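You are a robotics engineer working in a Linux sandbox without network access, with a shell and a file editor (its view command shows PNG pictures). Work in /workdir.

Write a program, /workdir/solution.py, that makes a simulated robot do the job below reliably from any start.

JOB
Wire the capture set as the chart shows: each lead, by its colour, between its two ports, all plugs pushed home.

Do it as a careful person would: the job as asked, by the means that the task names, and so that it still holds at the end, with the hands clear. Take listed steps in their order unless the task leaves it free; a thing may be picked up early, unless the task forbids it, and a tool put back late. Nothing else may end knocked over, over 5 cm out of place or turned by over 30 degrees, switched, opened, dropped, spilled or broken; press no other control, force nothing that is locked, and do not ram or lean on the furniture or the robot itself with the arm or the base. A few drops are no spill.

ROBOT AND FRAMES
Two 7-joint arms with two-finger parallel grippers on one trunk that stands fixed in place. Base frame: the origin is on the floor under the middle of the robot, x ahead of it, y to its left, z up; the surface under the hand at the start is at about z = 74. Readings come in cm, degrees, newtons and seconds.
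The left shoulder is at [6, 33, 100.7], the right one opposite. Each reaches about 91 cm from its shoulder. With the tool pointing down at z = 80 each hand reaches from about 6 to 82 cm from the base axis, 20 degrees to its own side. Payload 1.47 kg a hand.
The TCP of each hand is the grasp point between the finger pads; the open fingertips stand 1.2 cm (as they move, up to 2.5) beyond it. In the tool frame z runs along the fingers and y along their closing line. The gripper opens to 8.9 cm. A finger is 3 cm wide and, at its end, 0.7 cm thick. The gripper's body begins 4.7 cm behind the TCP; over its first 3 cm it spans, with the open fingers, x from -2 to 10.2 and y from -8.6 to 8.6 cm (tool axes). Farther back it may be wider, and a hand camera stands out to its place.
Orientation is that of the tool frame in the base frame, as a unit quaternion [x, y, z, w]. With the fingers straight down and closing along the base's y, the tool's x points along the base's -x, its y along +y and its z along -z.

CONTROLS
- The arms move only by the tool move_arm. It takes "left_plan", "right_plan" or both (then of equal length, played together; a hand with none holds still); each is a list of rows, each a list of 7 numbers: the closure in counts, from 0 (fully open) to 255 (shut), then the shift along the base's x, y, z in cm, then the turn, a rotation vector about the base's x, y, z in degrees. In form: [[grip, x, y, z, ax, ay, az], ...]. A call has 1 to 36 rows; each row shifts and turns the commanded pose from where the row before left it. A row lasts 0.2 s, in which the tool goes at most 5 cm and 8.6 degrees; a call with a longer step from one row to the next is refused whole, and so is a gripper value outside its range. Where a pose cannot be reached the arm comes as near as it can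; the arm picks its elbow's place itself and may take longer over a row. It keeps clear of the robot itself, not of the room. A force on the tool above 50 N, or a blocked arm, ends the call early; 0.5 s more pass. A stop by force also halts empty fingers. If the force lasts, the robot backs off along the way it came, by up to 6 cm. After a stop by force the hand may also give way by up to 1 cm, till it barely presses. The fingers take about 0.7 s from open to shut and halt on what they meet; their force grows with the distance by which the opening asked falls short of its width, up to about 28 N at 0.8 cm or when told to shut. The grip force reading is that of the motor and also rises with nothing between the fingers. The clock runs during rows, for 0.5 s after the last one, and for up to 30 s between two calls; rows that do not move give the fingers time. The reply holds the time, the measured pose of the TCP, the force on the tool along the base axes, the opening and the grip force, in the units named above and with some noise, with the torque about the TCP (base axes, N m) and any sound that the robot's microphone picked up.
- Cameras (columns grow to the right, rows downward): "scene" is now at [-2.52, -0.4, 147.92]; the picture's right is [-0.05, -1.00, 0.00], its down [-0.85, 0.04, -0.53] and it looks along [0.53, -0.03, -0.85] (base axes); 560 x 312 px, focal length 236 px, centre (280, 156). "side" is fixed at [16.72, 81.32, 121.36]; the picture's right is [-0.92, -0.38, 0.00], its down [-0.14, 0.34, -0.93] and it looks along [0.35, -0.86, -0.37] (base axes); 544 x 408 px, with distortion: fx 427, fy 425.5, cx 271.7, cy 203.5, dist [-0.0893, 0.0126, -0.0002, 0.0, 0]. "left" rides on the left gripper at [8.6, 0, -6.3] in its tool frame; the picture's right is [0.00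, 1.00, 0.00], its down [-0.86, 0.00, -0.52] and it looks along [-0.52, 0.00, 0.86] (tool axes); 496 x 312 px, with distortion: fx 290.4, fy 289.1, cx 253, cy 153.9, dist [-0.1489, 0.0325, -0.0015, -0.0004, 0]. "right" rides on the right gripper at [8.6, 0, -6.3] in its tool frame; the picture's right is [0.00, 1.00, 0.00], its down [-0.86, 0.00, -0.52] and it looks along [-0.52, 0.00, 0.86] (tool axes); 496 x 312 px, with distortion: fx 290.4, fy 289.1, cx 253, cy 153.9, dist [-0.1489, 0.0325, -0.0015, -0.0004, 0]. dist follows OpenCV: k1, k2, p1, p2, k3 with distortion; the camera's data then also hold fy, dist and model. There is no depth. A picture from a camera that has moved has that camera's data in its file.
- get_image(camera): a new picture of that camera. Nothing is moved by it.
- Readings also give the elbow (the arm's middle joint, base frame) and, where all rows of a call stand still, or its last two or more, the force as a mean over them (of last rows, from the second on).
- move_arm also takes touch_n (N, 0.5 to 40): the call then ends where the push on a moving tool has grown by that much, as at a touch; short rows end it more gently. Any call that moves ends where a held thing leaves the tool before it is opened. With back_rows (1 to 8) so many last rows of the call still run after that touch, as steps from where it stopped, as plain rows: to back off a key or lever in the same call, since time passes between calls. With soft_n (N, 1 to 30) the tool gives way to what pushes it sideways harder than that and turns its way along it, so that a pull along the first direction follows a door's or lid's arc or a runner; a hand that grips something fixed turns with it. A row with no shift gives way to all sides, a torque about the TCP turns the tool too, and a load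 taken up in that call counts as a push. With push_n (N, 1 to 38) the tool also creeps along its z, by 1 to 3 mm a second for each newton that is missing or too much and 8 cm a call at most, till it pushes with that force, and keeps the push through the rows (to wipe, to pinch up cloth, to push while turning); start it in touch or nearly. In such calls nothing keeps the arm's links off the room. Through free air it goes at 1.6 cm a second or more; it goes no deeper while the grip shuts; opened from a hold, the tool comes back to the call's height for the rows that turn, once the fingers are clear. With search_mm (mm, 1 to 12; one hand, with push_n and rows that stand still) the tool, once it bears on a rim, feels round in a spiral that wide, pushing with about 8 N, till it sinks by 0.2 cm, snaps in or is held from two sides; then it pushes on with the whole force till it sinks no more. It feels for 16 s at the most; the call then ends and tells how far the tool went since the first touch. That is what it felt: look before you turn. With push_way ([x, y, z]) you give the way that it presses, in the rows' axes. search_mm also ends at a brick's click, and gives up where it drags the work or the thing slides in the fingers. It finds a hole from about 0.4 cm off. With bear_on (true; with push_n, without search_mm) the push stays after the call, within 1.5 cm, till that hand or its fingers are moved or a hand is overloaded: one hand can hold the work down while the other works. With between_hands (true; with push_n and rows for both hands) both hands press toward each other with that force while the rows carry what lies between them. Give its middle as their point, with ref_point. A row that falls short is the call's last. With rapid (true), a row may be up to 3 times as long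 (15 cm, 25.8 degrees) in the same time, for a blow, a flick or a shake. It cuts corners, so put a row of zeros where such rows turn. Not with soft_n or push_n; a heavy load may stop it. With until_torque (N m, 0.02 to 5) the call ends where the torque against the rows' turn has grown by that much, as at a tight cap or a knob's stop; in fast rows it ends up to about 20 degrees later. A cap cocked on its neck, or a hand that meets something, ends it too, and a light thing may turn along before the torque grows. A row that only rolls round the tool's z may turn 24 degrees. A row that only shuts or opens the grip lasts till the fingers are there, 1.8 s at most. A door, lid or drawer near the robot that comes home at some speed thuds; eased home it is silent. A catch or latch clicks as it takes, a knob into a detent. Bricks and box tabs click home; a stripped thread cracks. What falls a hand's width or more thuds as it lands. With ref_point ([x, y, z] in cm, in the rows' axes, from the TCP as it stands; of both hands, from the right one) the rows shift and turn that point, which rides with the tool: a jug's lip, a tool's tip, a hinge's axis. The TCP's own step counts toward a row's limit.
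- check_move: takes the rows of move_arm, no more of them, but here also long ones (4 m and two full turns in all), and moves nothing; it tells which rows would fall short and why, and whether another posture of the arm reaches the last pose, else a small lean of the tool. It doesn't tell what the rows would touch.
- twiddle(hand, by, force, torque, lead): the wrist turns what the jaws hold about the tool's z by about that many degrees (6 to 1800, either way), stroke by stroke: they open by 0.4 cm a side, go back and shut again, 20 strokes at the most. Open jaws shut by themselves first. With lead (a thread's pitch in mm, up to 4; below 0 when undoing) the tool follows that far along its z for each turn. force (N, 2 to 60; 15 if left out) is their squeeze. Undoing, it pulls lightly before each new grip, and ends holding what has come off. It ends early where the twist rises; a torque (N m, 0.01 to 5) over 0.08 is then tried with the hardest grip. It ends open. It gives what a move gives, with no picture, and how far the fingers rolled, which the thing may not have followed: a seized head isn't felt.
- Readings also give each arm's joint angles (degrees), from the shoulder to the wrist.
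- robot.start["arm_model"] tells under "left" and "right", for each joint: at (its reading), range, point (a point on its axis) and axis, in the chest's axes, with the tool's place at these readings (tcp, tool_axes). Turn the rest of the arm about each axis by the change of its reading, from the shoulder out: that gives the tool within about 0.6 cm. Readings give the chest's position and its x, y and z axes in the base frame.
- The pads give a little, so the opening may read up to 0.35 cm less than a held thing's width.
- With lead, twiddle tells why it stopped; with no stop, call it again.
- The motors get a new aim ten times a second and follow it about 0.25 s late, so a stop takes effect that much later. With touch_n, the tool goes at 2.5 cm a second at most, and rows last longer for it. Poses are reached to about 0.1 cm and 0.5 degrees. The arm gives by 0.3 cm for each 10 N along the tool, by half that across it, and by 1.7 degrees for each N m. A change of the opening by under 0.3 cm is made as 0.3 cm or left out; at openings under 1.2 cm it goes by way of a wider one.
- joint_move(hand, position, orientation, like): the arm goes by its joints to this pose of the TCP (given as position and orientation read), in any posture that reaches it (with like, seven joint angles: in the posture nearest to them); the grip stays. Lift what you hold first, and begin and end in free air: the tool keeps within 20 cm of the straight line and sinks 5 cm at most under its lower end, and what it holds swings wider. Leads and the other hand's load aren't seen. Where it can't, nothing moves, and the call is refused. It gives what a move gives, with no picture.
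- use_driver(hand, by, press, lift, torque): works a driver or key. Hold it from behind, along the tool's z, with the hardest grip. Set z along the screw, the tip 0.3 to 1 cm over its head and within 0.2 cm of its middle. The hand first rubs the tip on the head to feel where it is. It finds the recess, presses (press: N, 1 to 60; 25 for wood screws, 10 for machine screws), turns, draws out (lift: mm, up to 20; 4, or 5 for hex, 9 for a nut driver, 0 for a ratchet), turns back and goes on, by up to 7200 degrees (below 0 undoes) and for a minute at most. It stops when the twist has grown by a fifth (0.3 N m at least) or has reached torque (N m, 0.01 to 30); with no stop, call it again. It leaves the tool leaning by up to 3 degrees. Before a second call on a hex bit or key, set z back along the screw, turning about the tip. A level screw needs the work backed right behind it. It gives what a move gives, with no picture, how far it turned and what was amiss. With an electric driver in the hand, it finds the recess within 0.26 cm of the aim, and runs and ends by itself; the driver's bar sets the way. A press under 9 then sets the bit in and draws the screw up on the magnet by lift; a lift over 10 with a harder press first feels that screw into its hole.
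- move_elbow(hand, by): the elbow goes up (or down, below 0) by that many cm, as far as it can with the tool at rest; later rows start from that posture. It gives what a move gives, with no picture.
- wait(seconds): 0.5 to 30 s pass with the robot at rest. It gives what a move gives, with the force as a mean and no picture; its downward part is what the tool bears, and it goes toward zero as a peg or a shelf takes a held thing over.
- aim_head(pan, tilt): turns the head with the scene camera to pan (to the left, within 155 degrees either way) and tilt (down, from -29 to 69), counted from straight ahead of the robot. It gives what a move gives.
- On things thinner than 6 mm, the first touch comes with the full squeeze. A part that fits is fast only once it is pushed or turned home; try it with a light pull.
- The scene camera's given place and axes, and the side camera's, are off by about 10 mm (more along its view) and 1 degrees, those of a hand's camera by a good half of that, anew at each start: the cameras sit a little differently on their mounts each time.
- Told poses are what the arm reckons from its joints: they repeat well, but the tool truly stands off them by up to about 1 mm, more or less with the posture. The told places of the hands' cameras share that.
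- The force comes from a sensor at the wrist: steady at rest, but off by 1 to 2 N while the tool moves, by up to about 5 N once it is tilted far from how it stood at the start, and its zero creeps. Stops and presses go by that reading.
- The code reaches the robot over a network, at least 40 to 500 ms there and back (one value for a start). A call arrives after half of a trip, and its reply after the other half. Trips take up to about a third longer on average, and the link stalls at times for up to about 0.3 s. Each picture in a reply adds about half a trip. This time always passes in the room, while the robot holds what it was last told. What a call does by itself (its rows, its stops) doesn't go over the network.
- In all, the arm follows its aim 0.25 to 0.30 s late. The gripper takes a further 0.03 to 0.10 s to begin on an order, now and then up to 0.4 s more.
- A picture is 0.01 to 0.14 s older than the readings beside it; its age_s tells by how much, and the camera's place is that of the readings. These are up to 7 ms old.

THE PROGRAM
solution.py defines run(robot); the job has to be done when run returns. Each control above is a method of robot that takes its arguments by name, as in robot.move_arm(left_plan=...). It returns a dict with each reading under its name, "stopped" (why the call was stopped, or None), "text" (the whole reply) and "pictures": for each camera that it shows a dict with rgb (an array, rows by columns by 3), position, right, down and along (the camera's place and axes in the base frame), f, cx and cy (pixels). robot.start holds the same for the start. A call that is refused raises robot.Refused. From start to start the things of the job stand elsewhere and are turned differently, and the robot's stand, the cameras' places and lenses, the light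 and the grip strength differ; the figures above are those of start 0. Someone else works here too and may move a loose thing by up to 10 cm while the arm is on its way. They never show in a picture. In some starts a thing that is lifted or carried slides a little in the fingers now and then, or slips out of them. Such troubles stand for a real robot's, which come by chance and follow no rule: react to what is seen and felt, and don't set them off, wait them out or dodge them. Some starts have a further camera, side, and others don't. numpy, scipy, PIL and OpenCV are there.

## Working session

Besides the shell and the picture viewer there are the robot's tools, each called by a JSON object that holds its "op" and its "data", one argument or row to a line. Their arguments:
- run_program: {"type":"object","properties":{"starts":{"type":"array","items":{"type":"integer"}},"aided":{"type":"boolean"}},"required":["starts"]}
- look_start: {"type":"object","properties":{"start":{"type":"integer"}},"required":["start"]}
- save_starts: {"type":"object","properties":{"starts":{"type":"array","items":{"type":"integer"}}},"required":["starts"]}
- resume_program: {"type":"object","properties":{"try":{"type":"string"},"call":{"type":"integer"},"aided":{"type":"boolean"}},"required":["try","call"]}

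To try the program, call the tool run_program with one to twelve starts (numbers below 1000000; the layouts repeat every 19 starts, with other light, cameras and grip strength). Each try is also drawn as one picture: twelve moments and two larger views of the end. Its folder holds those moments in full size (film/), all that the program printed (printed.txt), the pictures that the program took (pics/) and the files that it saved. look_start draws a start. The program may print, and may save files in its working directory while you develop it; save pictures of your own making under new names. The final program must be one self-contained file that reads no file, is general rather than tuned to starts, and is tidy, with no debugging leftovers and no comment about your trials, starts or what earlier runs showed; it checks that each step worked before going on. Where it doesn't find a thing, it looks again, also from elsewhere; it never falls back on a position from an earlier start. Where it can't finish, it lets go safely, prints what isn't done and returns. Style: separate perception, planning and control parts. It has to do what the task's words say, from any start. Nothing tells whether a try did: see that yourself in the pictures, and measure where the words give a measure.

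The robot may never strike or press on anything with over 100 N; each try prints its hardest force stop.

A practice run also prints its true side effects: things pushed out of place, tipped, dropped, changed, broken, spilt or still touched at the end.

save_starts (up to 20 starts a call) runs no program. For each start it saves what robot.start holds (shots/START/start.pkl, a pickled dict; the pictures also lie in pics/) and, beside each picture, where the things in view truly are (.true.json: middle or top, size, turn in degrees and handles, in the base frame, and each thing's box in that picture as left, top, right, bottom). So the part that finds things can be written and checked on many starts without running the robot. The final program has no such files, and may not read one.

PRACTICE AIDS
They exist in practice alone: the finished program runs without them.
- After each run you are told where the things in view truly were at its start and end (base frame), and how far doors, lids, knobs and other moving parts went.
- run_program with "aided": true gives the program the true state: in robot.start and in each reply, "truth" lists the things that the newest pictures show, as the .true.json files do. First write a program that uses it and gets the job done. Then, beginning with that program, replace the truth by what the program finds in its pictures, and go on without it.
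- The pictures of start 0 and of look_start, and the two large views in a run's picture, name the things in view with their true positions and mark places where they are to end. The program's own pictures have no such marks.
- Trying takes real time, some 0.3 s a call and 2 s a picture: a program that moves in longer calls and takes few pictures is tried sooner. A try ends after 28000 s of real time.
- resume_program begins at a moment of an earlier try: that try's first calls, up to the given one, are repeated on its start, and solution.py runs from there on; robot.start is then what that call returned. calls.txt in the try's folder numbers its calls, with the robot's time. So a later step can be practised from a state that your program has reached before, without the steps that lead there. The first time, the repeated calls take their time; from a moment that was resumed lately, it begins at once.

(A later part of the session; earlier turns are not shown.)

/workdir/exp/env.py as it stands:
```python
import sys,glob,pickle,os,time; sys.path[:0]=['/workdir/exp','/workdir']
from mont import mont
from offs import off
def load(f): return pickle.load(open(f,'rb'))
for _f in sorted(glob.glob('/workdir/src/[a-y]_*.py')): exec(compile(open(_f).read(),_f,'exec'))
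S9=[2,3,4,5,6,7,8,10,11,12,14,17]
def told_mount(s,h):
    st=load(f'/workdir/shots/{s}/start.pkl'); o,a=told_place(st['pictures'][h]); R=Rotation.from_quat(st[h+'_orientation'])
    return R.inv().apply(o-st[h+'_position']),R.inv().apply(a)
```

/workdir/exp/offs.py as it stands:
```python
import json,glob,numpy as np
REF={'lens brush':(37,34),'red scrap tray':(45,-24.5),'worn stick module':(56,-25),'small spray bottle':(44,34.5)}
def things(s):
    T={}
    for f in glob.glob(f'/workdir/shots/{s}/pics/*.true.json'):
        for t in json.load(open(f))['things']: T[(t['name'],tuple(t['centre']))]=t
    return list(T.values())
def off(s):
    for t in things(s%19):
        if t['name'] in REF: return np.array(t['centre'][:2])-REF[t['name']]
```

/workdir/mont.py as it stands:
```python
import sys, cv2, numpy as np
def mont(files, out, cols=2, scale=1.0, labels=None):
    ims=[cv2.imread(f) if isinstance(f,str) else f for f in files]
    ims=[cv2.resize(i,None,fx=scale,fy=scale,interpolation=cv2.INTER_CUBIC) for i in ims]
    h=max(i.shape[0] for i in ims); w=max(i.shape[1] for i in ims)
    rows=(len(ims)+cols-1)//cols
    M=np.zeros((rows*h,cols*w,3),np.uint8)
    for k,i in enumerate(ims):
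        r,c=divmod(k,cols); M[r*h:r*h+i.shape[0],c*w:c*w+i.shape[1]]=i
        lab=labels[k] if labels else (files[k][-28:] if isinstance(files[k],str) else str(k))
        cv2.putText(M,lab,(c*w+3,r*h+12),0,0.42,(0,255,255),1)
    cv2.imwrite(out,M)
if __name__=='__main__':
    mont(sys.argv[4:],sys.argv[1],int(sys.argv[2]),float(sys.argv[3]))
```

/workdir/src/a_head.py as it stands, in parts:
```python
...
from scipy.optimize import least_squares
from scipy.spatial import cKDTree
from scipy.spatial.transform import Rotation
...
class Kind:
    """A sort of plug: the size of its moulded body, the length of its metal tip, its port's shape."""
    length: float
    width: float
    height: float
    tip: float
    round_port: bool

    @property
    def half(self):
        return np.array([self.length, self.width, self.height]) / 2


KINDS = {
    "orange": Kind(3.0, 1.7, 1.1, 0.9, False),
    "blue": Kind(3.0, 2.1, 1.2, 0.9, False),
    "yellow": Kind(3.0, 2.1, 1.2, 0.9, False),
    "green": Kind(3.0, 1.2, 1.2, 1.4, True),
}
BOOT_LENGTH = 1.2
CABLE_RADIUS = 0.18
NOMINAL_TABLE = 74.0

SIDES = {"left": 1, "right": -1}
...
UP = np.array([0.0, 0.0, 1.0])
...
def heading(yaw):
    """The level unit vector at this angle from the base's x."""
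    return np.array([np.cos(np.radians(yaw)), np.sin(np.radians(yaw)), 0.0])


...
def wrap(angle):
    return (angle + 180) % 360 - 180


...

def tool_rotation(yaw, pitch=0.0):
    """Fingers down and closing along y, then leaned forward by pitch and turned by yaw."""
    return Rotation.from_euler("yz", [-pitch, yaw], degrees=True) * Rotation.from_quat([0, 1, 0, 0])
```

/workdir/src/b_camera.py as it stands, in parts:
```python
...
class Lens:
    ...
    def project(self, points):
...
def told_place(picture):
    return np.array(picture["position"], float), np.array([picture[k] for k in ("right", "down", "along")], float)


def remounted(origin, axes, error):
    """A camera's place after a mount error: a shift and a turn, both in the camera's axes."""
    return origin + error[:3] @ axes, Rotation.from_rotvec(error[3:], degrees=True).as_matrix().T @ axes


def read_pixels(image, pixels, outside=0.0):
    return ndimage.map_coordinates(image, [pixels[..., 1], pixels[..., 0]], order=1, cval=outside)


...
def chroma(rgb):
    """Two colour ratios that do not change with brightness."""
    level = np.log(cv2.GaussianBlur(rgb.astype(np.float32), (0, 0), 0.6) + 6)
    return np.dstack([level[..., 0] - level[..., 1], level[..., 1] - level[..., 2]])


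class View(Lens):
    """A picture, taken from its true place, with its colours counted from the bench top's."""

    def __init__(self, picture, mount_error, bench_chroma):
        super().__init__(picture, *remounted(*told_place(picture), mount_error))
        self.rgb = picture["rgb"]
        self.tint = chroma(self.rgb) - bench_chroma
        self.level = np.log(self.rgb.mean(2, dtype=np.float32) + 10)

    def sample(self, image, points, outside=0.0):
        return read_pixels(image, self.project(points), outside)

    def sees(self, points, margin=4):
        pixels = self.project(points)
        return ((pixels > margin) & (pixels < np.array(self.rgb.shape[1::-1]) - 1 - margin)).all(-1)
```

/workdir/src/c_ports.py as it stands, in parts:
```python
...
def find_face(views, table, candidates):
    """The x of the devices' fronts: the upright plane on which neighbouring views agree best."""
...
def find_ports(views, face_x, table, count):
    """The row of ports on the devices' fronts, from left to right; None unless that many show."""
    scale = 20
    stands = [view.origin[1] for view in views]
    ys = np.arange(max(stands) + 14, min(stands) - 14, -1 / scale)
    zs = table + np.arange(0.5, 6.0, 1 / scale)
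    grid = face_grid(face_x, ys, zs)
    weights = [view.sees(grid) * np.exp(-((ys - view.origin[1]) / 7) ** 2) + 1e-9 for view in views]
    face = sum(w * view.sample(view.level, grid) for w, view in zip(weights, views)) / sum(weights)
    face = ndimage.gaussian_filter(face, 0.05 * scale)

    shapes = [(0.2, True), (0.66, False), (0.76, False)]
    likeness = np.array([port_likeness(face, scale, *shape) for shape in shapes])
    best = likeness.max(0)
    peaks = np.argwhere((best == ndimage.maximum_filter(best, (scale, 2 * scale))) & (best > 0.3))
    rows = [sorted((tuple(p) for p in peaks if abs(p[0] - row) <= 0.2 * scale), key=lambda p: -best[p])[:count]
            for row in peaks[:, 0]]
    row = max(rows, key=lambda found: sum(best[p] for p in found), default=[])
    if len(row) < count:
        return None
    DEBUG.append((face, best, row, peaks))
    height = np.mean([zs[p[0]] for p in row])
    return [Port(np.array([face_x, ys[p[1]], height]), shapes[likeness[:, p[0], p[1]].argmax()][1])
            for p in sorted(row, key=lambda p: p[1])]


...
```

View /workdir/v/a.png

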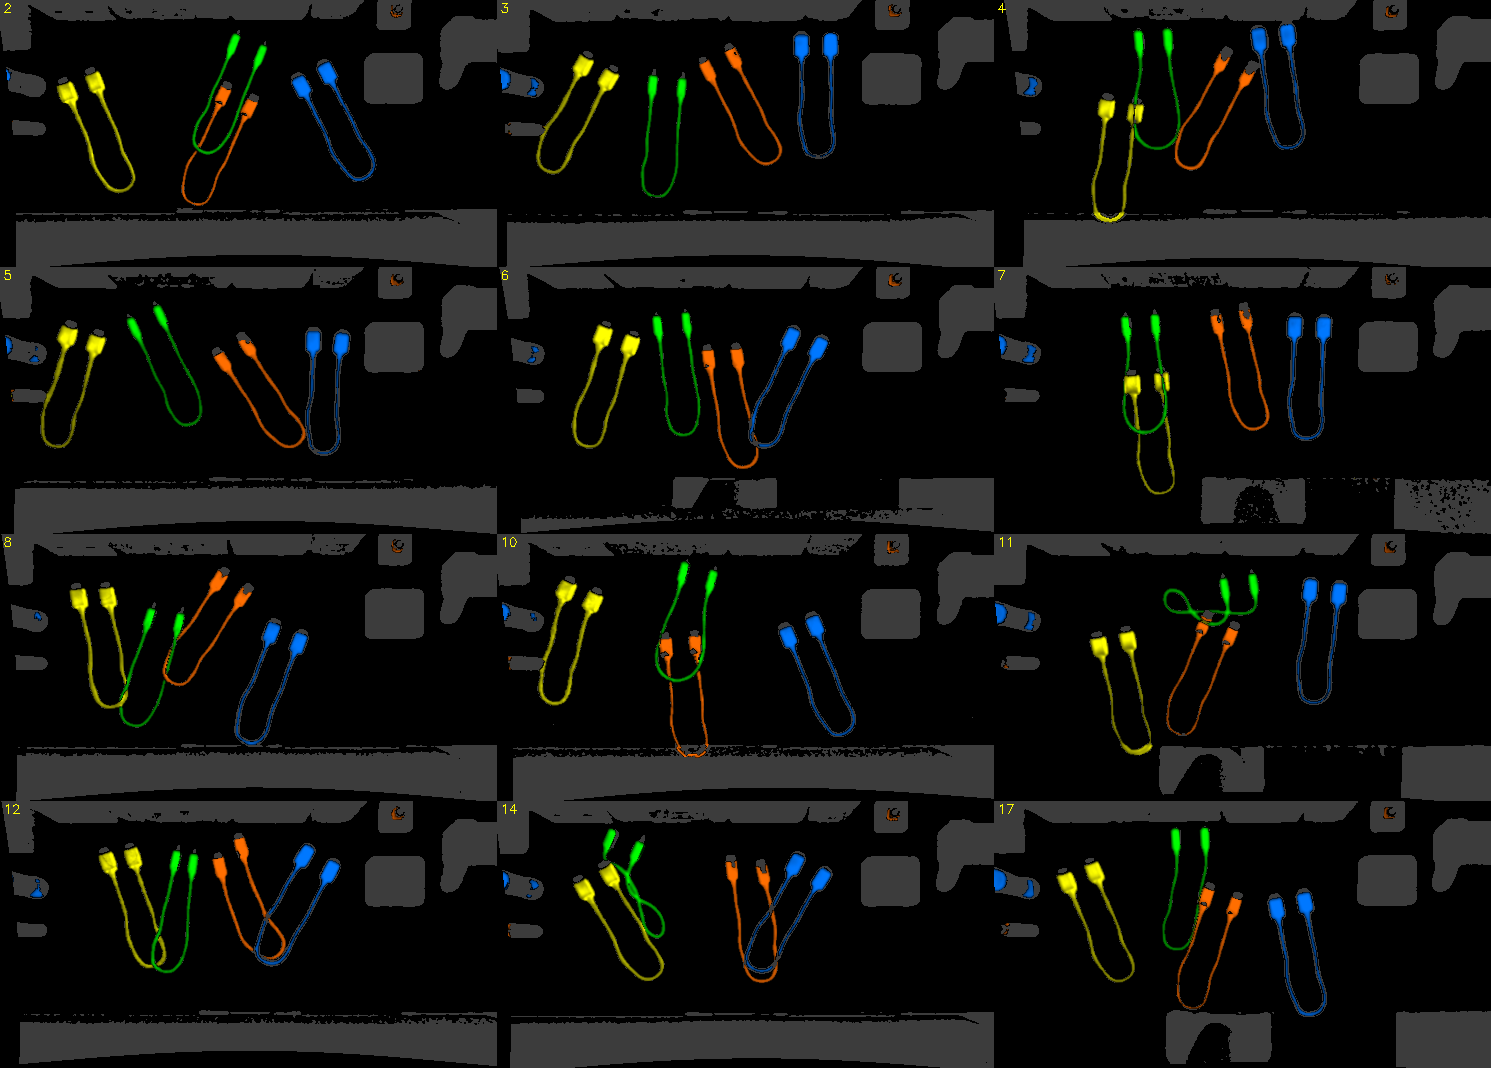

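```bash
cd /workdir; python3 - <<'E'
s=open('src/a_head.py').read()
s=s.replace('''
    @property
    def half(self):
        return np.array([self.length, self.width, self.height]) / 2
''','')
s=s.replace("from scipy.spatial import cKDTree","from scipy.spatial import ConvexHull, cKDTree")
s=s.replace("CABLE_RADIUS = 0.18\n","CABLE_RADIUS = 0.18\nCABLE_LENGTH = 34.0\n")
s=s.replace('''def tool_rotation(''','''def placed(points, origin, yaw):
    """Points given in a thing's own axes, for the thing at this origin and heading."""
    return origin + np.asarray(points, float) @ np.array([heading(yaw), heading(yaw + 90), UP])


def patch(xs, ys, step=0.2):
    """Points that fill a level rectangle."""
    x, y = np.meshgrid(*(np.linspace(low, high, int(round((high - low) / step)) + 1) for low, high in (xs, ys)))
    return np.c_[x.ravel(), y.ravel(), np.zeros(x.size)]


def tool_rotation(''')
open('src/a_head.py','w').write(s)
s=open('src/b_camera.py').read()
old=s[s.index("class View(Lens):"):]
new='''def past_the_fingers(first, second):
    """One picture out of two from the same place, in which the dark fingers hide different parts."""
    brighter = cv2.blur(first["rgb"].max(2), (3, 3)) > cv2.blur(second["rgb"].max(2), (3, 3))
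    return {**first, "rgb": np.where(brighter[..., None], first["rgb"], second["rgb"])}


LEAD_TINTS = {  # lowest and highest hue, faintest and full strength, all counted from the bench top's colour
    "orange": (4, 52, 0.2, 0.5),
    "yellow": (72, 110, 0.24, 0.75),
    "green": (125, 190, 0.22, 0.8),
    "blue": (222, 265, 0.5, 1.05),
}


class View(Lens):
    """A picture, taken from its true place. For each pixel, shares tells how much of it has each
    lead's colour, and bare whether it shows the bench top."""

    def __init__(self, picture, mount_error, bench_chroma):
        super().__init__(picture, *remounted(*told_place(picture), mount_error))
        self.rgb = picture["rgb"]
        self.level = np.log(self.rgb.mean(2, dtype=np.float32) + 10)
        tint = chroma(self.rgb) - bench_chroma
        strength = np.linalg.norm(tint, axis=2)
        hue = np.degrees(np.arctan2(tint[..., 1], tint[..., 0])) % 360
        lit = self.rgb.max(2) > 0.35 * np.percentile(self.rgb.max(2), 70)
        red = ndimage.binary_dilation((tint[..., 0] > 0.68) & ((hue < 18) | (hue > 300)), iterations=3)
        self.bare = (strength < 0.2) * 1.0
        self.shares = {colour: np.minimum(strength / full, 1) * (lit & ~red & (strength > faint) & (hue > low) & (hue < high))
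                       for colour, (low, high, faint, full) in LEAD_TINTS.items()}

    def sample(self, image, points):
        return read_pixels(image, self.project(points))

    def sees(self, points, margin=4):
        pixels = self.project(points)
        return ((pixels > margin) & (pixels < np.array(self.rgb.shape[1::-1]) - 1 - margin)).all(-1)


'''
s=s.replace(old,new).replace("def read_pixels(image, pixels, outside=0.0):","def read_pixels(image, pixels):").replace("order=1, cval=outside)","order=1)")
open('src/b_camera.py','w').write(s)
s=open('src/c_ports.py').read()
s=s.replace("    DEBUG.append((face, best, row, peaks))\n","")
open('src/c_ports.py','w').write(s)
E
cat > src/d_leads.py <<'E'
# ======================================================================================
# Perception: the bench and the leads on it
# ======================================================================================


@dataclass
class Plug:
    """A plug: the middle of its moulded body, and the way its tip points."""
    kind: Kind
    centre: np.ndarray
    yaw: float

    @property
    def tail(self):
        return self.centre - heading(self.yaw) * (self.kind.length / 2 + BOOT_LENGTH)

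    @property
    def area(self):
        half = self.kind.length / 2
        return placed(patch((-half, half + self.kind.tip), (-self.kind.width / 2, self.kind.width / 2), 0.4),
                      self.centre, self.yaw)


@dataclass
class Lead:
    """A lead as it lies: its plugs, and its cable's course from the first of them to the second."""
    colour: str
    plugs: list
    cable: np.ndarray

    @property
    def area(self):
        return np.vstack([self.cable] + [plug.area for plug in self.plugs])


class Bench:
    """A map of the bench from above, kept up from the newest views."""
    STEP = 0.2
    CORNER = np.array([0.0, -70.0])

    def __init__(self, height):
        self.height = height
        x, y = np.mgrid[0:80:self.STEP, 0:140:self.STEP] + self.CORNER[:, None, None]
        self.cells = np.dstack([x, y, np.full_like(x, height + 0.3)])
        self.shares = {colour: np.zeros_like(x) for colour in KINDS}
        self.bare = np.zeros_like(x)

    def update(self, view, centre, radius):
        """Takes over what the view shows within a radius."""
        fresh = (np.linalg.norm(self.cells[..., :2] - centre[:2], axis=2) < radius) & view.sees(self.cells)
        self.bare[fresh] = view.sample(view.bare, self.cells[fresh])
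        for colour, share in self.shares.items():
            share[fresh] = view.sample(view.shares[colour], self.cells[fresh])

    def read(self, layer, points):
        index = (np.asarray(points)[..., :2] - self.CORNER) / self.STEP
        return ndimage.map_coordinates(layer, [index[..., 0], index[..., 1]], order=1)

    def coloured(self, colours):
        return np.max([np.zeros_like(self.bare)] + [self.shares[colour] for colour in colours], axis=0)

    def distance_to(self, mask):
        return ndimage.distance_transform_edt(~mask) * self.STEP

    @property
    def clutter(self):
        """Where there is neither bare bench nor a lead."""
        near_lead = self.distance_to(self.coloured(KINDS) > 0.3) < 1.0
        return ndimage.binary_opening((self.bare < 0.5) & ~near_lead, np.ones((5, 5)))


def find_plugs(bench, colour):
    """The plugs of this colour that the map shows, the clearest first."""
    kind = KINDS[colour]
    own = np.minimum(bench.shares[colour] / 0.6, 1)
    perhaps = np.maximum(own, 0.7 * np.minimum(bench.coloured(set(KINDS) - {colour}) / 0.4, 1))
    long, wide = kind.length / 2, kind.width / 2
    body = patch((-long + 0.2, long - 0.2), (-wide + 0.15, wide - 0.15), 0.3)
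    boot = patch((-long - BOOT_LENGTH - 0.4, -long - 0.4), (0, 0))
    around = np.vstack([patch((-long - 0.5, long + 0.5), (y, y), 0.4) for y in (-wide - 0.45, wide + 0.45)]
                       + [patch((long + 0.5, long + 0.9), (-wide, wide), 0.4)])

    solid = ndimage.gaussian_filter(own, 0.45 / bench.STEP)
    peaks = (solid == ndimage.maximum_filter(solid, 9)) & (solid > 0.55)
    found = []
    for peak in bench.cells[peaks]:
        centres = (peak + patch((-1, 1), (-1, 1)))[:, None]

        def likeness(yaw):
            on_body, on_boot, beside = (bench.read(layer, placed(part, centres, yaw)).mean(1)
                                        for layer, part in ((perhaps, body), (perhaps, boot), (own, around)))
            score = 0.7 * on_body + 0.3 * on_boot - beside
            return score.max(), yaw, centres[score >= score.max() - 0.01].mean((0, 1))

        found.append(max(map(likeness, range(-180, 180, 6)), key=lambda match: match[0]))
    plugs = []
    for score, yaw, centre in sorted(found, key=lambda match: -match[0]):
        if score > 0.6 and all(np.linalg.norm((centre - plug.centre)[:2]) > 1.3 for plug in plugs):
            plugs.append(Plug(kind, np.array([*centre[:2], bench.height + kind.height / 2]), yaw))
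    return plugs


def trace_cable(bench, colour, first, second):
    """The smooth course of a cable's length from one plug to the other that best follows the
    colour, and the mean doubt along it; None if there is no such course."""
    step, turns = 0.5, np.radians(np.arange(-36, 37, 9))
    own = np.minimum(ndimage.gaussian_filter(bench.shares[colour], 0.8) / 0.4, 1)
    doubt = 1 - np.maximum(own, 0.6 * np.minimum(bench.coloured(set(KINDS) - {colour}) / 0.4, 1))
    paths = np.tile(first.tail[:2], (5, 1, 1))
    angles = np.radians(first.yaw + 180 + np.arange(-20, 21, 10))
    costs, best = np.zeros(5), None
    for count in range(1, int((CABLE_LENGTH + 3) / step)):
        parents = np.repeat(np.arange(len(paths)), len(turns))
        angles = (angles[:, None] + turns).ravel()
        ends = paths[parents, -1] + step * np.c_[np.cos(angles), np.sin(angles)]
        costs = (costs[:, None] + 1.5 * turns ** 2).ravel() + bench.read(doubt, ends)
        order = np.argsort(costs)[:3000]
        states = np.c_[ends[order] / 0.2, angles[order] / 0.15].round()
        keep = order[np.sort(np.unique(states, axis=0, return_index=True)[1])][:600]
        paths, angles, costs = np.hstack([paths[parents[keep]], ends[keep, None]]), angles[keep], costs[keep]
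        if count * step > CABLE_LENGTH - 5:
            miss = np.linalg.norm(paths[:, -1] - second.tail[:2], axis=1)
            means = (costs + 4 * miss ** 2 + 4 * (1 - np.cos(angles - np.radians(second.yaw)))) / count
            if best is None or means.min() < best[1]:
                best = paths[means.argmin()], means.min()
    course = ndimage.gaussian_filter1d(best[0], 1, axis=0, mode="nearest")
    return np.c_[course, np.full(len(course), bench.height + CABLE_RADIUS)], best[1]


def find_lead(bench, colour):
    """The lead of this colour, if the map shows both its plugs and the cable between them."""
    traces = [(*trace_cable(bench, colour, *pair), pair) for pair in itertools.combinations(find_plugs(bench, colour)[:4], 2)]
    cable, doubt, plugs = min(traces, key=lambda trace: trace[1], default=(None, 1, None))
    DEBUG.append((colour, len(traces), round(doubt, 2)))
    return Lead(colour, list(plugs), cable) if doubt < 0.45 else None


def lies_on(bench, upper, lower):
    """Whether one lead hides the other where they meet."""
    meeting = upper.cable[cKDTree(lower.area[:, :2]).query(upper.cable[:, :2])[0] < 0.35]
    meeting = np.vstack([meeting, lower.cable[cKDTree(upper.area[:, :2]).query(lower.cable[:, :2])[0] < 0.35]])
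    return bench.read(bench.shares[upper.colour] - bench.shares[lower.colour], meeting).sum() > 0


def body_corners(kind):
    """The corners of a plug's moulded body in its own axes."""
    angles = np.radians(np.arange(0, 360, 30))
    section = np.c_[np.cos(angles), np.sin(angles)] if kind.round_port else [(1, 1), (1, -1), (-1, 1), (-1, -1)]
    return np.array([(x, y, z) for x in (-1, 1) for y, z in section]) * [kind.length, kind.width, kind.height] / 2


def fit_plug(view, colour, plug):
    """The plug moved in its level so that its outline fits a near view, and the share of that
    outline which is amiss."""
    body = body_corners(plug.kind)
    boot = body_corners(Kind(BOOT_LENGTH, 0.7, 0.7, 0, True)) - [(plug.kind.length + BOOT_LENGTH) / 2, 0, 0]
    size = view.focal[0] / np.linalg.norm(plug.centre - view.origin)

    def outside(pose, part, pixels):
        edges = ConvexHull(view.project(placed(part, plug.centre + [*pose[:2], 0], plug.yaw + pose[2]))).equations
        return (pixels @ edges[:, :2].T + edges[:, 2]).max(1) / size

    pose = np.zeros(3)
    pixels = (view.project(plug.centre) + np.mgrid[-4 * size:4 * size, -4 * size:4 * size].reshape(2, -1).T).round()
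    for blur in (0.25, 0.08):
        near = pixels[outside(pose, body, pixels) < 0.6]
        seen = np.clip(4 * read_pixels(view.shares[colour], near) - 1.7, 0, 1)

        def misses(trial):
            return 0.5 - 0.5 * np.tanh(np.minimum(outside(trial, body, near), outside(trial, boot, near)) / blur) - seen

        fit = least_squares(misses, pose, x_scale=[1, 1, 30], diff_step=1e-3, max_nfev=30)
        pose = fit.x
    fitted = Plug(plug.kind, plug.centre + [*pose[:2], 0], plug.yaw + pose[2])
    return fitted, (np.abs(fit.fun) > 0.7).sum() / max((fit.fun + seen > 0.5).sum(), 1)


E
cat >> exp/env.py <<'E'
DEBUG=[]
COL={'orange':(0,110,255),'yellow':(0,255,255),'green':(0,255,0),'blue':(255,120,0)}
def draw(bench,leads=(),box=(14,58,-42,40),o=(0,0),k=6,extra=()):
    y,x=np.meshgrid(np.arange(box[3],box[2],-1/k)+o[1],np.arange(box[1],box[0],-1/k)+o[0]); G=np.dstack([x,y])
    im=sum(bench.read(bench.shares[c],G)[...,None]*COL[c] for c in COL)*.8+bench.read(bench.clutter*1.,G)[...,None]*60
    im=np.clip(im,0,255).astype(np.uint8)
    P=lambda p:np.round(np.c_[(box[3]+o[1]-np.atleast_2d(p)[:,1])*k,(box[1]+o[0]-np.atleast_2d(p)[:,0])*k]).astype(np.int32)
    for l in leads:
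        if l is None: continue
        cv2.polylines(im,[P(l.cable)],False,(255,255,255),1); cv2.circle(im,tuple(P(l.cable[len(l.cable)//2])[0].tolist()),3,(255,0,255),-1)
        for p in l.plugs: cv2.arrowedLine(im,tuple(P(p.tail)[0].tolist()),tuple(P(p.centre+3*heading(p.yaw))[0].tolist()),(255,255,255),1)
    for pts,c in extra: cv2.polylines(im,[P(pts)],True,c,1)
    return im
E
cat > /tmp/e.py <<'E'
exec(open('/workdir/exp/env.py').read())
M,W=load('exp/mounts.pkl')
ims=[]; E=[]
for s in S9:
  for h in 'rl':
    if (s,h)==(11,'l'): continue
    ox,oy=off(s); a=load(f'runs/009_start{s}/{h}sur0.pkl')
    v=View(past_the_fingers(a,load(f'runs/009_start{s}/{h}sur1.pkl')),M[s,h],W[s,h])
    t=time.time(); b=Bench(74); b.update(v,v.origin,45); DEBUG.clear()
    leads=[find_lead(b,c) for c in KINDS]
    print(s,h,round(time.time()-t,1),[(d[1],float(d[2])) for d in DEBUG],[l and len(l.cable)/2 for l in leads],[(p.colour[0]+q.colour[0]) for p in leads for q in leads if p and q and p is not q and lies_on(b,p,q)])
    for l in leads:
        for p in (l.plugs if l else []):
            T=min((t for t in a['truth'] if t['name']==l.colour+' plug'),key=lambda t:np.linalg.norm(t['centre']-p.centre),default=None)
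            if T is None: continue
            c=np.array(T['centre'])-heading(T['yaw']+90)*p.kind.tip/2
            f,m=fit_plug(v,l.colour,p)
            E.append([*(p.centre-c)[:2],wrap(p.yaw-T['yaw']-90),*(f.centre-c)[:2],wrap(f.yaw-T['yaw']-90),m])
            if np.abs(E[-1]/np.array([.6,.6,12,.6,.6,10,.25])).max()>1: print('   ',l.colour,np.round(E[-1],2),T['tilt'])
    if h=='r': ims.append(draw(b,leads,o=(ox,oy)))
E=np.array(E); print(np.median(E,0).round(2),(1.5*np.median(np.abs(E-np.median(E,0)),0)).round(2))
mont(ims,'v/a.png',3,labels=[str(s) for s in S9])
E
python3 /tmp/e.py
```

```text
2 r 1.0 [(1, 0.05), (1, 0.06), (1, 0.02), (1, 0.03)] [34.0, 34.5, 34.5, 35.0] ['go']
2 l 1.6 [(1, 0.04), (3, 0.05), (3, 0.03), (1, 0.04)] [34.0, 34.5, 34.5, 35.0] ['go']
3 r 1.0 [(1, 0.02), (1, 0.21), (1, 0.03), (1, 0.11)] [34.5, 35.5, 34.0, 34.0] []
3 l 1.6 [(1, 0.02), (3, 0.19), (3, 0.11), (1, 0.13)] [34.5, 35.0, 34.0, 34.5] []
    orange [-0.47 -0.13 -3.   -0.71 -0.16 -0.63  0.02] 90
    orange [-0.5  -0.1  -3.   -0.74 -0.14 -0.25  0.05] 90
4 r 1.1 [(1, 0.02), (1, 0.26), (1, 0.05), (1, 0.13)] [33.5, 35.5, 33.5, 35.5] ['yg']
    orange [-0.51 -0.02 -1.   -0.66  0.05  0.13  0.12] 90
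    yellow [-0.26 -0.17  9.   -0.25 -0.37 -0.91  0.3 ] 90
4 l 1.7 [(1, 0.02), (3, 0.16), (3, 0.05), (1, 0.09)] [34.0, 35.0, 34.5, 35.0] ['yg']
    orange [-0.61  0.08 -1.   -0.66  0.1   0.48  0.21] 90
    yellow [-0.36  0.03  3.   -0.33 -0.22 -1.21  0.26] 90
5 r 1.0 [(1, 0.02), (1, 0.35), (1, 0.11), (1, 0.18)] [34.0, 35.0, 34.0, 35.0] []
    orange [-0.62 -0.15  3.   -0.65 -0.21  0.81  0.04] 90
    yellow [-0.57  0.07  5.   -0.64 -0.25  1.41  0.12] 90
    yellow [-0.47 -0.13 -1.   -0.68 -0.25  0.82  0.12] 90
5 l 1.6 [(1, 0.02), (3, 0.17), (3, 0.06), (1, 0.07)] [34.0, 35.0, 34.5, 35.0] []
6 r 1.0 [(1, 0.1), (1, 0.16), (1, 0.04), (1, 0.12)] [34.5, 35.0, 34.5, 35.0] ['bo']
6 l 1.6 [(1, 0.08), (3, 0.1), (3, 0.03), (1, 0.03)] [35.0, 35.0, 34.5, 34.5] ['bo']
    orange [-0.45  0.06 -2.   -0.61  0.02  0.9   0.02] 90
7 r 0.9 [(1, 0.02), (1, 0.13), (1, 0.18), (1, 0.12)] [34.5, 35.0, 34.5, 34.5] ['gy']
    orange [-0.46 -0.11  0.   -0.62 -0.18 -0.1   0.04] 90
    orange [-0.43 -0.14  0.   -0.68 -0.15  0.72  0.09] 90
    yellow [-0.05  0.04  7.   -0.27 -0.14 -2.51  0.39] 90
7 l 1.6 [(1, 0.02), (3, 0.15), (3, 0.16), (1, 0.12)] [34.5, 35.0, 34.5, 34.5] ['gy']
    orange [-0.53 -0.24  0.   -0.61 -0.23  0.28  0.14] 90
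    orange [-0.46 -0.21  0.   -0.66 -0.23 -0.75  0.21] 90
    yellow [-0.15 -0.16  1.   -0.35 -0.19 -1.58  0.34] 90
8 r 1.0 [(1, 0.08), (1, 0.18), (1, 0.05), (1, 0.14)] [34.5, 35.0, 34.5, 34.5] ['og', 'gy']
    orange [-0.53  0.04 -1.   -0.65  0.04  1.06  0.06] 90
    orange [-0.43 -0.15 -2.   -0.64 -0.07  0.14  0.04] 90
    yellow [-0.46 -0.21  1.   -0.72 -0.48  2.49  0.14] 90
    yellow [-0.36 -0.21  1.   -0.64 -0.6  -1.05  0.12] 90
8 l 1.7 [(1, 0.07), (3, 0.15), (3, 0.04), (1, 0.11)] [34.0, 35.0, 35.0, 34.5] ['yg', 'go']
10 r 1.1 [(1, 0.06), (1, 0.12), (1, 0.02), (1, 0.08)] [34.5, 34.5, 34.0, 34.5] ['go']
    yellow [-0.59 -0.08  0.   -0.72 -0.22  4.04  0.14] 90
10 l 1.6 [(1, 0.06), (3, 0.11), (3, 0.03), (1, 0.08)] [34.5, 34.5, 34.0, 35.0] ['go']
11 r 1.4 [(1, 0.09), (1, 0.25), (1, 0.21), (3, 0.25)] [34.0, 35.0, 35.0, 34.0] ['go']
    orange [-0.59  0.02 -1.   -0.61 -0.06 -0.06  0.25] 90
    green [  -3.21   -0.5  -176.     -3.     -0.46  177.38    0.38] 90
12 r 1.0 [(1, 0.08), (1, 0.15), (1, 0.06), (1, 0.06)] [34.5, 35.0, 34.5, 34.5] ['bo', 'gy']
    orange [-0.46 -0.2  -1.   -0.63 -0.32 -0.74  0.02] 90
    yellow [-0.37 -0.35 -1.   -0.67 -0.67  1.3   0.12] 90
    yellow [-0.47 -0.38  2.   -0.68 -0.56  1.85  0.13] 90
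12 l 1.6 [(1, 0.07), (3, 0.13), (3, 0.06), (1, 0.03)] [34.5, 35.0, 35.0, 34.5] ['bo', 'gy']
    orange [-0.46  0.   -1.   -0.62  0.01  0.01  0.02] 90
    orange [-0.37  0.12  2.   -0.62  0.03 -0.62  0.02] 90
    yellow [-0.37  0.02  2.   -0.65 -0.16  1.61  0.04] 90
    yellow [-0.27  0.05 -1.   -0.66 -0.25  2.09  0.06] 90
14 r 1.7 [(1, 0.06), (1, 0.29), (1, 0.03), (6, 0.1)] [34.5, 35.0, 34.5, 34.5] ['ob']
    orange [-0.65 -0.15  0.   -0.89 -0.13  0.2   0.03] 90
    orange [-0.6  -0.06 -2.   -0.77 -0.08 -0.83  0.04] 88
    yellow [-0.51 -0.07  0.   -0.73 -0.46 -0.02  0.12] 90
    yellow [-0.51 -0.07  0.   -0.77 -0.43 -0.72  0.1 ] 91
    green [  -6.56    0.82 -132.     -7.21    0.37 -132.56    0.19] 90
    green [-4.96  1.42 42.   -5.3   1.15 43.13  0.32] 90
14 l 2.4 [(1, 0.03), (3, 0.13), (3, 0.03), (6, 0.18)] [34.5, 35.0, 35.0, 31.5] ['ob', 'gy']
    green [  -6.36    0.82 -132.     -6.65    0.58 -132.08    0.33] 90
17 r 1.0 [(1, 0.06), (1, 0.15), (1, 0.1), (1, 0.25)] [34.5, 34.5, 34.5, 35.5] ['og']
    yellow [-0.48 -0.04  3.   -0.65 -0.28  3.5   0.1 ] 90
    yellow [-0.38  0.06  3.   -0.65 -0.36  2.79  0.1 ] 90
17 l 1.6 [(1, 0.03), (3, 0.04), (3, 0.03), (1, 0.11)] [34.0, 35.0, 34.5, 35.0] ['go']
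[-0.3  -0.05  0.   -0.45 -0.09  0.22  0.04] [0.2  0.13 1.5  0.15 0.19 1.26 0.05]
```

View /workdir/v/a.png

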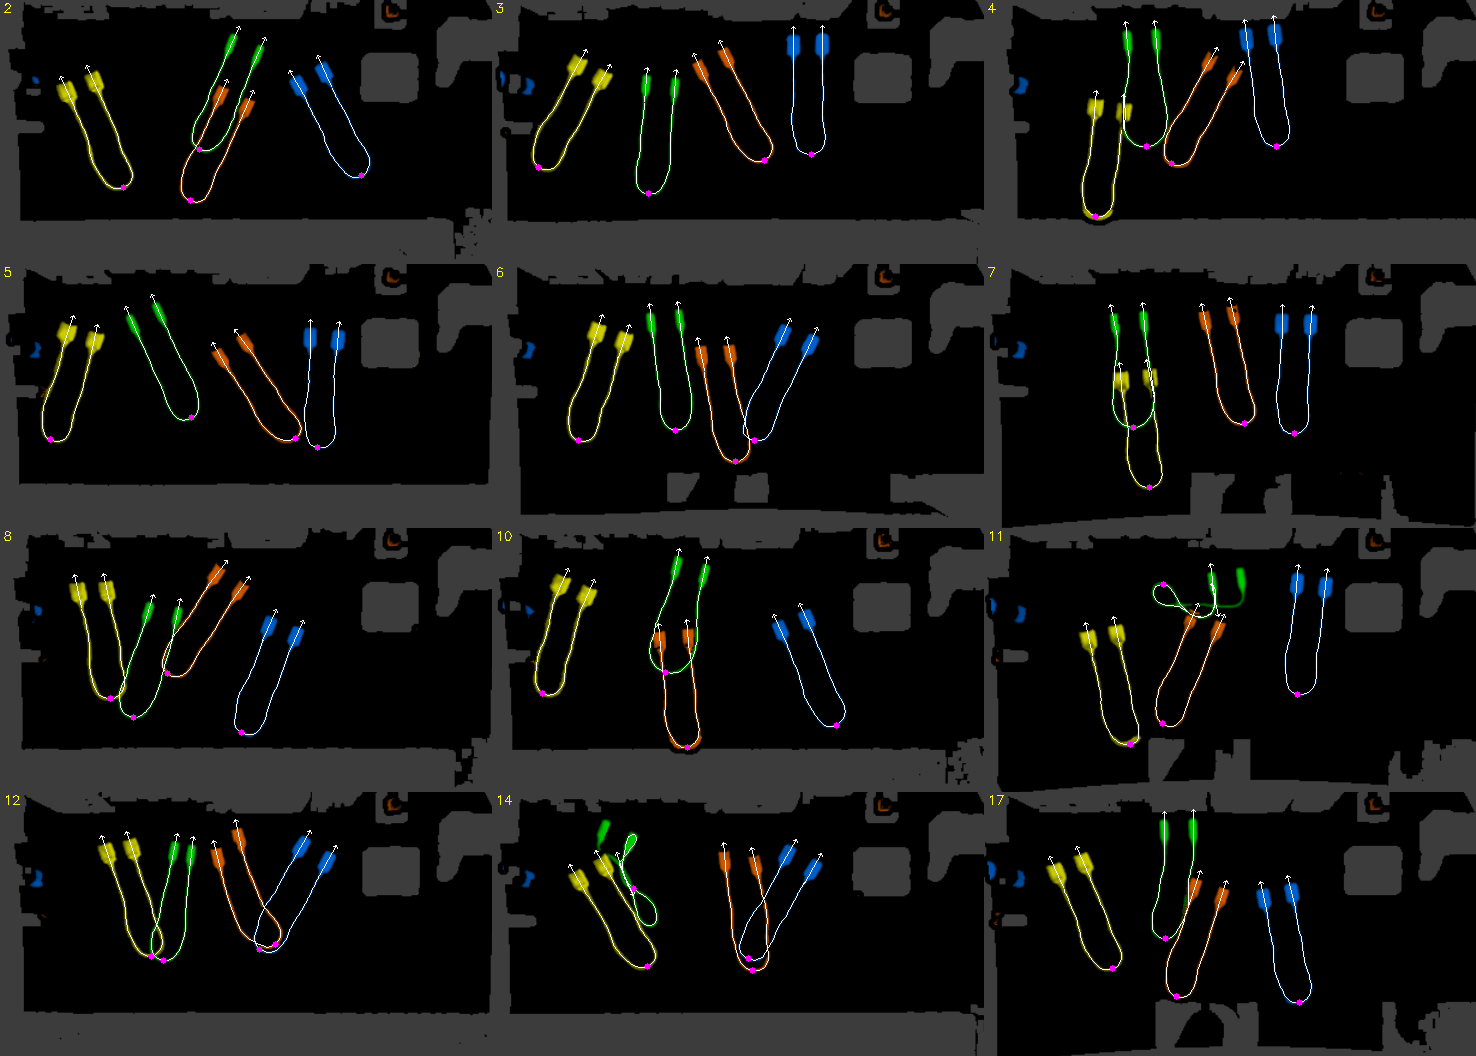

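```bash
cd /workdir; python3 - <<'E'
s=open('src/d_leads.py').read()
old=s[s.index("def find_lead("):s.index("def body_corners")]
new='''def find_lead(bench, colour):
    """The lead of this colour, if the map shows both its plugs and the cable between them."""
    coloured = bench.shares[colour] > 0.3
    points, weights = bench.cells[coloured][:, :2], bench.shares[colour][coloured]
    best, least = None, np.inf
    for pair in itertools.combinations(find_plugs(bench, colour)[:4], 2):
        cable, doubt = trace_cable(bench, colour, *pair)
        lead = Lead(colour, list(pair), cable)
        left_over = weights[cKDTree(lead.area[:, :2]).query(points)[0] > 0.6].sum() * bench.STEP ** 2
        DEBUG.append((colour, round(doubt, 2), round(left_over, 1)))
        if doubt < 0.45 and doubt + left_over / 10 < least:
            best, least = lead, doubt + left_over / 10
    return best


def lies_on(bench, upper, lower):
    """Whether one lead hides the other where they meet."""
    def showing(lead, other):
        share = bench.read(ndimage.maximum_filter(bench.shares[lead.colour], 2), lead.cable)
        meeting = cKDTree(other.area[:, :2]).query(lead.cable[:, :2])[0] < 0.4
        return (np.minimum(share / np.median(share), 1)[meeting] - 0.5).sum()

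    return showing(upper, lower) > showing(lower, upper)


'''
s=s.replace(old,new)
s=s.replace('''    colour, and the mean doubt along it; None if there is no such course."""''','''    colour, and the mean doubt along it."""''')
s=s.replace("own = np.minimum(bench.shares[colour] / 0.6, 1)","own = np.minimum(bench.shares[colour] / 0.75, 1)")
open('src/d_leads.py','w').write(s)
E
cat > /tmp/g.py <<'E'
exec(open('/workdir/exp/env.py').read())
M,W=load('exp/mounts.pkl')
PY=np.array([28.45,23.6,17.5,13.3,9.1,4.9,-4.3,-14.5])
P0={}
def test(d):
    R=[];E=[]
    for s in S9[::2]:
        ox,oy=off(s)
        for h in 'lr':
            vs=[View(load(f'runs/009_start{s}/{h}port{k}.pkl'),M[s,h]-d,W[s,h]) for k in range(4)]
            fx=find_face(vs,74,np.arange(54.4,55.7,.3)+ox); P=find_ports(vs,fx,74,8)
            R.append([fx-55-ox,np.mean([p.place[1] for p in P]-PY)-oy,P[0].place[2]-77.2])
            if (s,h)==(11,'l'): continue
            a=load(f'runs/009_start{s}/{h}sur0.pkl')
            v=View(past_the_fingers(a,load(f'runs/009_start{s}/{h}sur1.pkl')),M[s,h]-d,W[s,h])
            for T in a['truth']:
                c=T['name'].split()[0]
                if T['name'].endswith('plug'):
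                    p=Plug(KINDS[c],np.array(T['centre'])-heading(T['yaw']+90)*KINDS[c].tip/2,T['yaw']+90)
                    f,m=fit_plug(v,c,p); E.append([list(KINDS).index(c),*(f.centre-p.centre)[:2],*(p.centre-v.origin)[:2]])
    E=np.array(E); print(d,'ports',np.mean(R,0).round(2),np.std(R,0).round(2),'plugs',[np.median(E[E[:,0]==k,1:3],0).round(2).tolist() for k in range(4)],'slope',np.polyfit(E[:,4],E[:,2],1).round(3))
for d in ([0,0,0,0,0,0],[0,.09,.21,.25,.1,0],[0,.2,.2,.6,0,0],[0,.1,.4,.25,0,0]): test(np.array(d))
E
time python3 /tmp/g.py
```

```text
[0 0 0 0 0 0] ports [ 0.16 -0.01 -0.3 ] [0.04 0.04 0.05] plugs [[-0.56, 0.01], [-0.35, 0.04], [-0.48, -0.32], [-0.41, -0.09]] slope [-0.01  -0.047]
[0.   0.09 0.21 0.25 0.1  0.  ] ports [-0.01 -0.05 -0.2 ] [0.04 0.04 0.05] plugs [[-0.42, -0.07], [-0.21, -0.12], [-0.35, -0.3], [-0.23, -0.13]] slope [-0.005 -0.129]
[0.  0.2 0.2 0.6 0.  0. ] ports [ 0.02 -0.01 -0.19] [0.05 0.04 0.04] plugs [[-0.26, 0.01], [-0.05, -0.06], [-0.19, -0.18], [-0.05, -0.03]] slope [-0.003 -0.048]
[0.   0.1  0.4  0.25 0.   0.  ] ports [-0.19 -0.01 -0.12] [0.04 0.04 0.05] plugs [[-0.4, 0.01], [-0.2, -0.09], [-0.34, -0.11], [-0.19, -0.02]] slope [-0.    -0.049]
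real	0m27.743s
user	0m27.444s
sys	0m0.471s
```

```bash
cd /workdir; sed -i 's/^for d in .*/for d in ([0,0.1,0.2,.6,0,0],[0,.05,.2,.6,0,0],[0,.0,.25,.6,0,0],[0,.0,.25,.45,0,0]): test(np.array(d))/' /tmp/g.py; python3 /tmp/g.py; ls runs/004_start0 runs/007_start1 runs/006_start0; python3 mont.py v/a.png 3 1 runs/004_start0/a?.png
```

```text
[0.  0.1 0.2 0.6 0.  0. ] ports [ 0.06 -0.01 -0.09] [0.04 0.04 0.05] plugs [[-0.16, 0.01], [0.05, -0.06], [-0.09, -0.17], [0.05, -0.03]] slope [-0.003 -0.05 ]
[0.   0.05 0.2  0.6  0.   0.  ] ports [ 0.08 -0.01 -0.05] [0.04 0.04 0.05] plugs [[-0.11, 0.01], [0.1, -0.06], [-0.04, -0.17], [0.11, -0.03]] slope [-0.003 -0.05 ]
[0.   0.   0.25 0.6  0.   0.  ] ports [ 0.06 -0.01  0.02] [0.04 0.04 0.05] plugs [[-0.05, 0.01], [0.16, -0.08], [0.02, -0.15], [0.17, -0.02]] slope [-0.002 -0.05 ]
[0.   0.   0.25 0.45 0.   0.  ] ports [ 0.03 -0.01 -0.03] [0.04 0.04 0.05] plugs [[-0.17, 0.01], [0.04, -0.07], [-0.1, -0.15], [0.04, -0.02]] slope [-0.003 -0.049]
runs/004_start0:
a0.pkl
a0.png
a1.pkl
a1.png
a2.pkl
a2.png
a3.pkl
a3.png
a4.pkl
a4.png
a5.pkl
a5.png
a6.pkl
a6.png
a7.pkl
a7.png
a8.pkl
a8.png
calls.txt
film
film.png
pics
printed.txt
solution.py

runs/006_start0:
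calls.txt
film
film.png
pics
printed.txt
solution.py

runs/007_start1:
calls.txt
film
film.png
i01.pkl
i01.png
i02.pkl
i02.png
i03.pkl
i03.png
i04.pkl
i04.png
i05.pkl
i05.png
i06.pkl
i06.png
i07.pkl
i07.png
i08.pkl
i08.png
pics
printed.txt
s01.pkl
s01.png
s02.pkl
s02.png
s03.pkl
s03.png
s04.pkl
s04.png
s05.pkl
s05.png
s06.pkl
s06.png
s07.pkl
s07.png
s08.pkl
s08.png
s09.pkl
s09.png
solution.py
```

View /workdir/v/a.png

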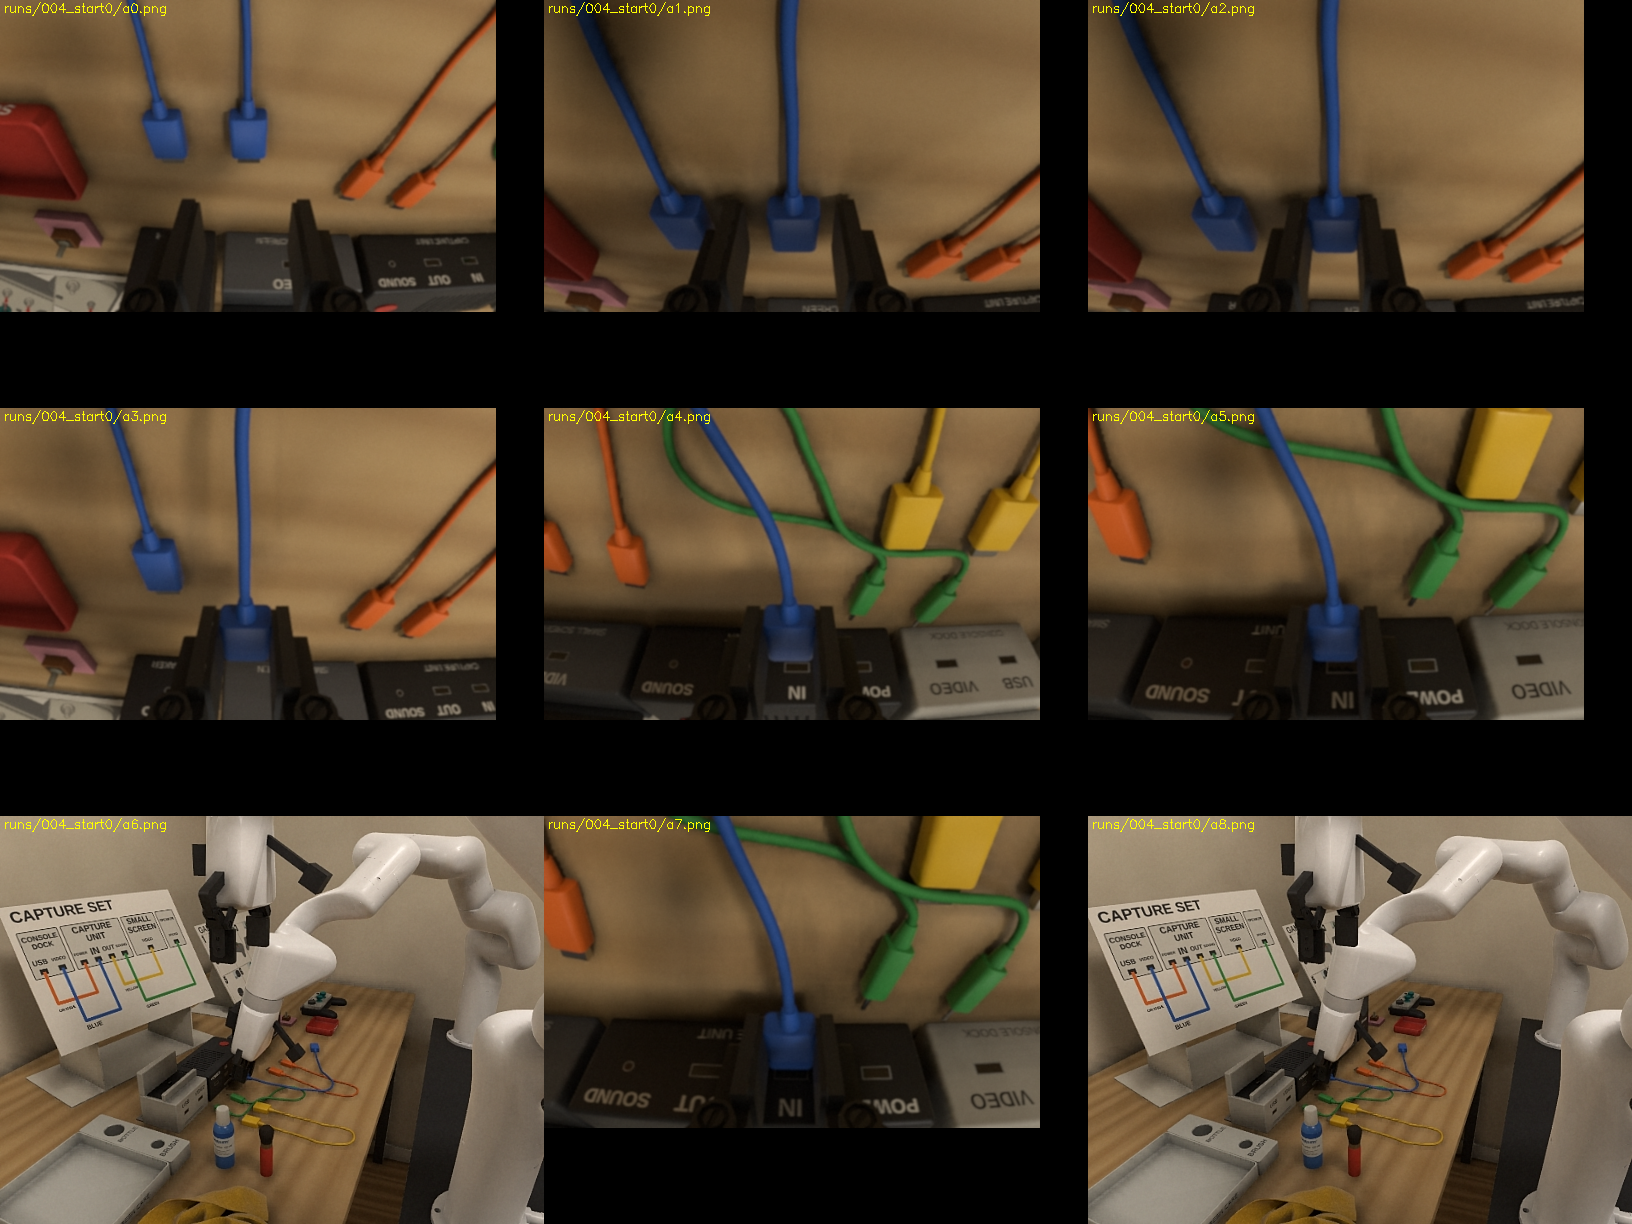

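```bash
cd /workdir; cat > /tmp/h.py <<'E'
exec(open('/workdir/exp/env.py').read())
d=np.array([0,0,.27,.5,0,0]); o,a=remounted(CAMERA_ORIGIN,CAMERA_AXES,d)
T=lambda p:CAMERA_ORIGIN+((np.array(p)-o)@a.T)@CAMERA_AXES
for tipz,name in ((2.53,'shut'),(1.22+.105,'open')):
    print(name)
    for p in [(1.54,0,0),(1.54,0,-.2),(1.54,0,-.85),(.73,0,-1.3),(.73,0,-2.9),(.73,0,-.9),(1,0,.12),(-1,0,.12),(-1.54,0,-.4),(-1.54,0,-2)]:
        print(p,(T(np.array(p)+[0,0,tipz])-[0,0,tipz]-p).round(3))
E
python3 /tmp/h.py
```

```text
shut
(1.54, 0, 0) [ 0.065  0.    -0.292]
(1.54, 0, -0.2) [ 0.066  0.    -0.292]
(1.54, 0, -0.85) [ 0.072  0.    -0.292]
(0.73, 0, -1.3) [ 0.076  0.    -0.299]
(0.73, 0, -2.9) [ 0.09   0.    -0.299]
(0.73, 0, -0.9) [ 0.072  0.    -0.299]
(1, 0, 0.12) [ 0.063  0.    -0.297]
(-1, 0, 0.12) [ 0.064  0.    -0.314]
(-1.54, 0, -0.4) [ 0.068  0.    -0.319]
(-1.54, 0, -2) [ 0.082  0.    -0.319]
open
(1.54, 0, 0) [ 0.075  0.    -0.292]
(1.54, 0, -0.2) [ 0.077  0.    -0.292]
(1.54, 0, -0.85) [ 0.082  0.    -0.292]
(0.73, 0, -1.3) [ 0.086  0.    -0.299]
(0.73, 0, -2.9) [ 0.1    0.    -0.299]
(0.73, 0, -0.9) [ 0.083  0.    -0.299]
(1, 0, 0.12) [ 0.074  0.    -0.297]
(-1, 0, 0.12) [ 0.074  0.    -0.314]
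(-1.54, 0, -0.4) [ 0.079  0.    -0.319]
(-1.54, 0, -2) [ 0.093  0.    -0.319]
```

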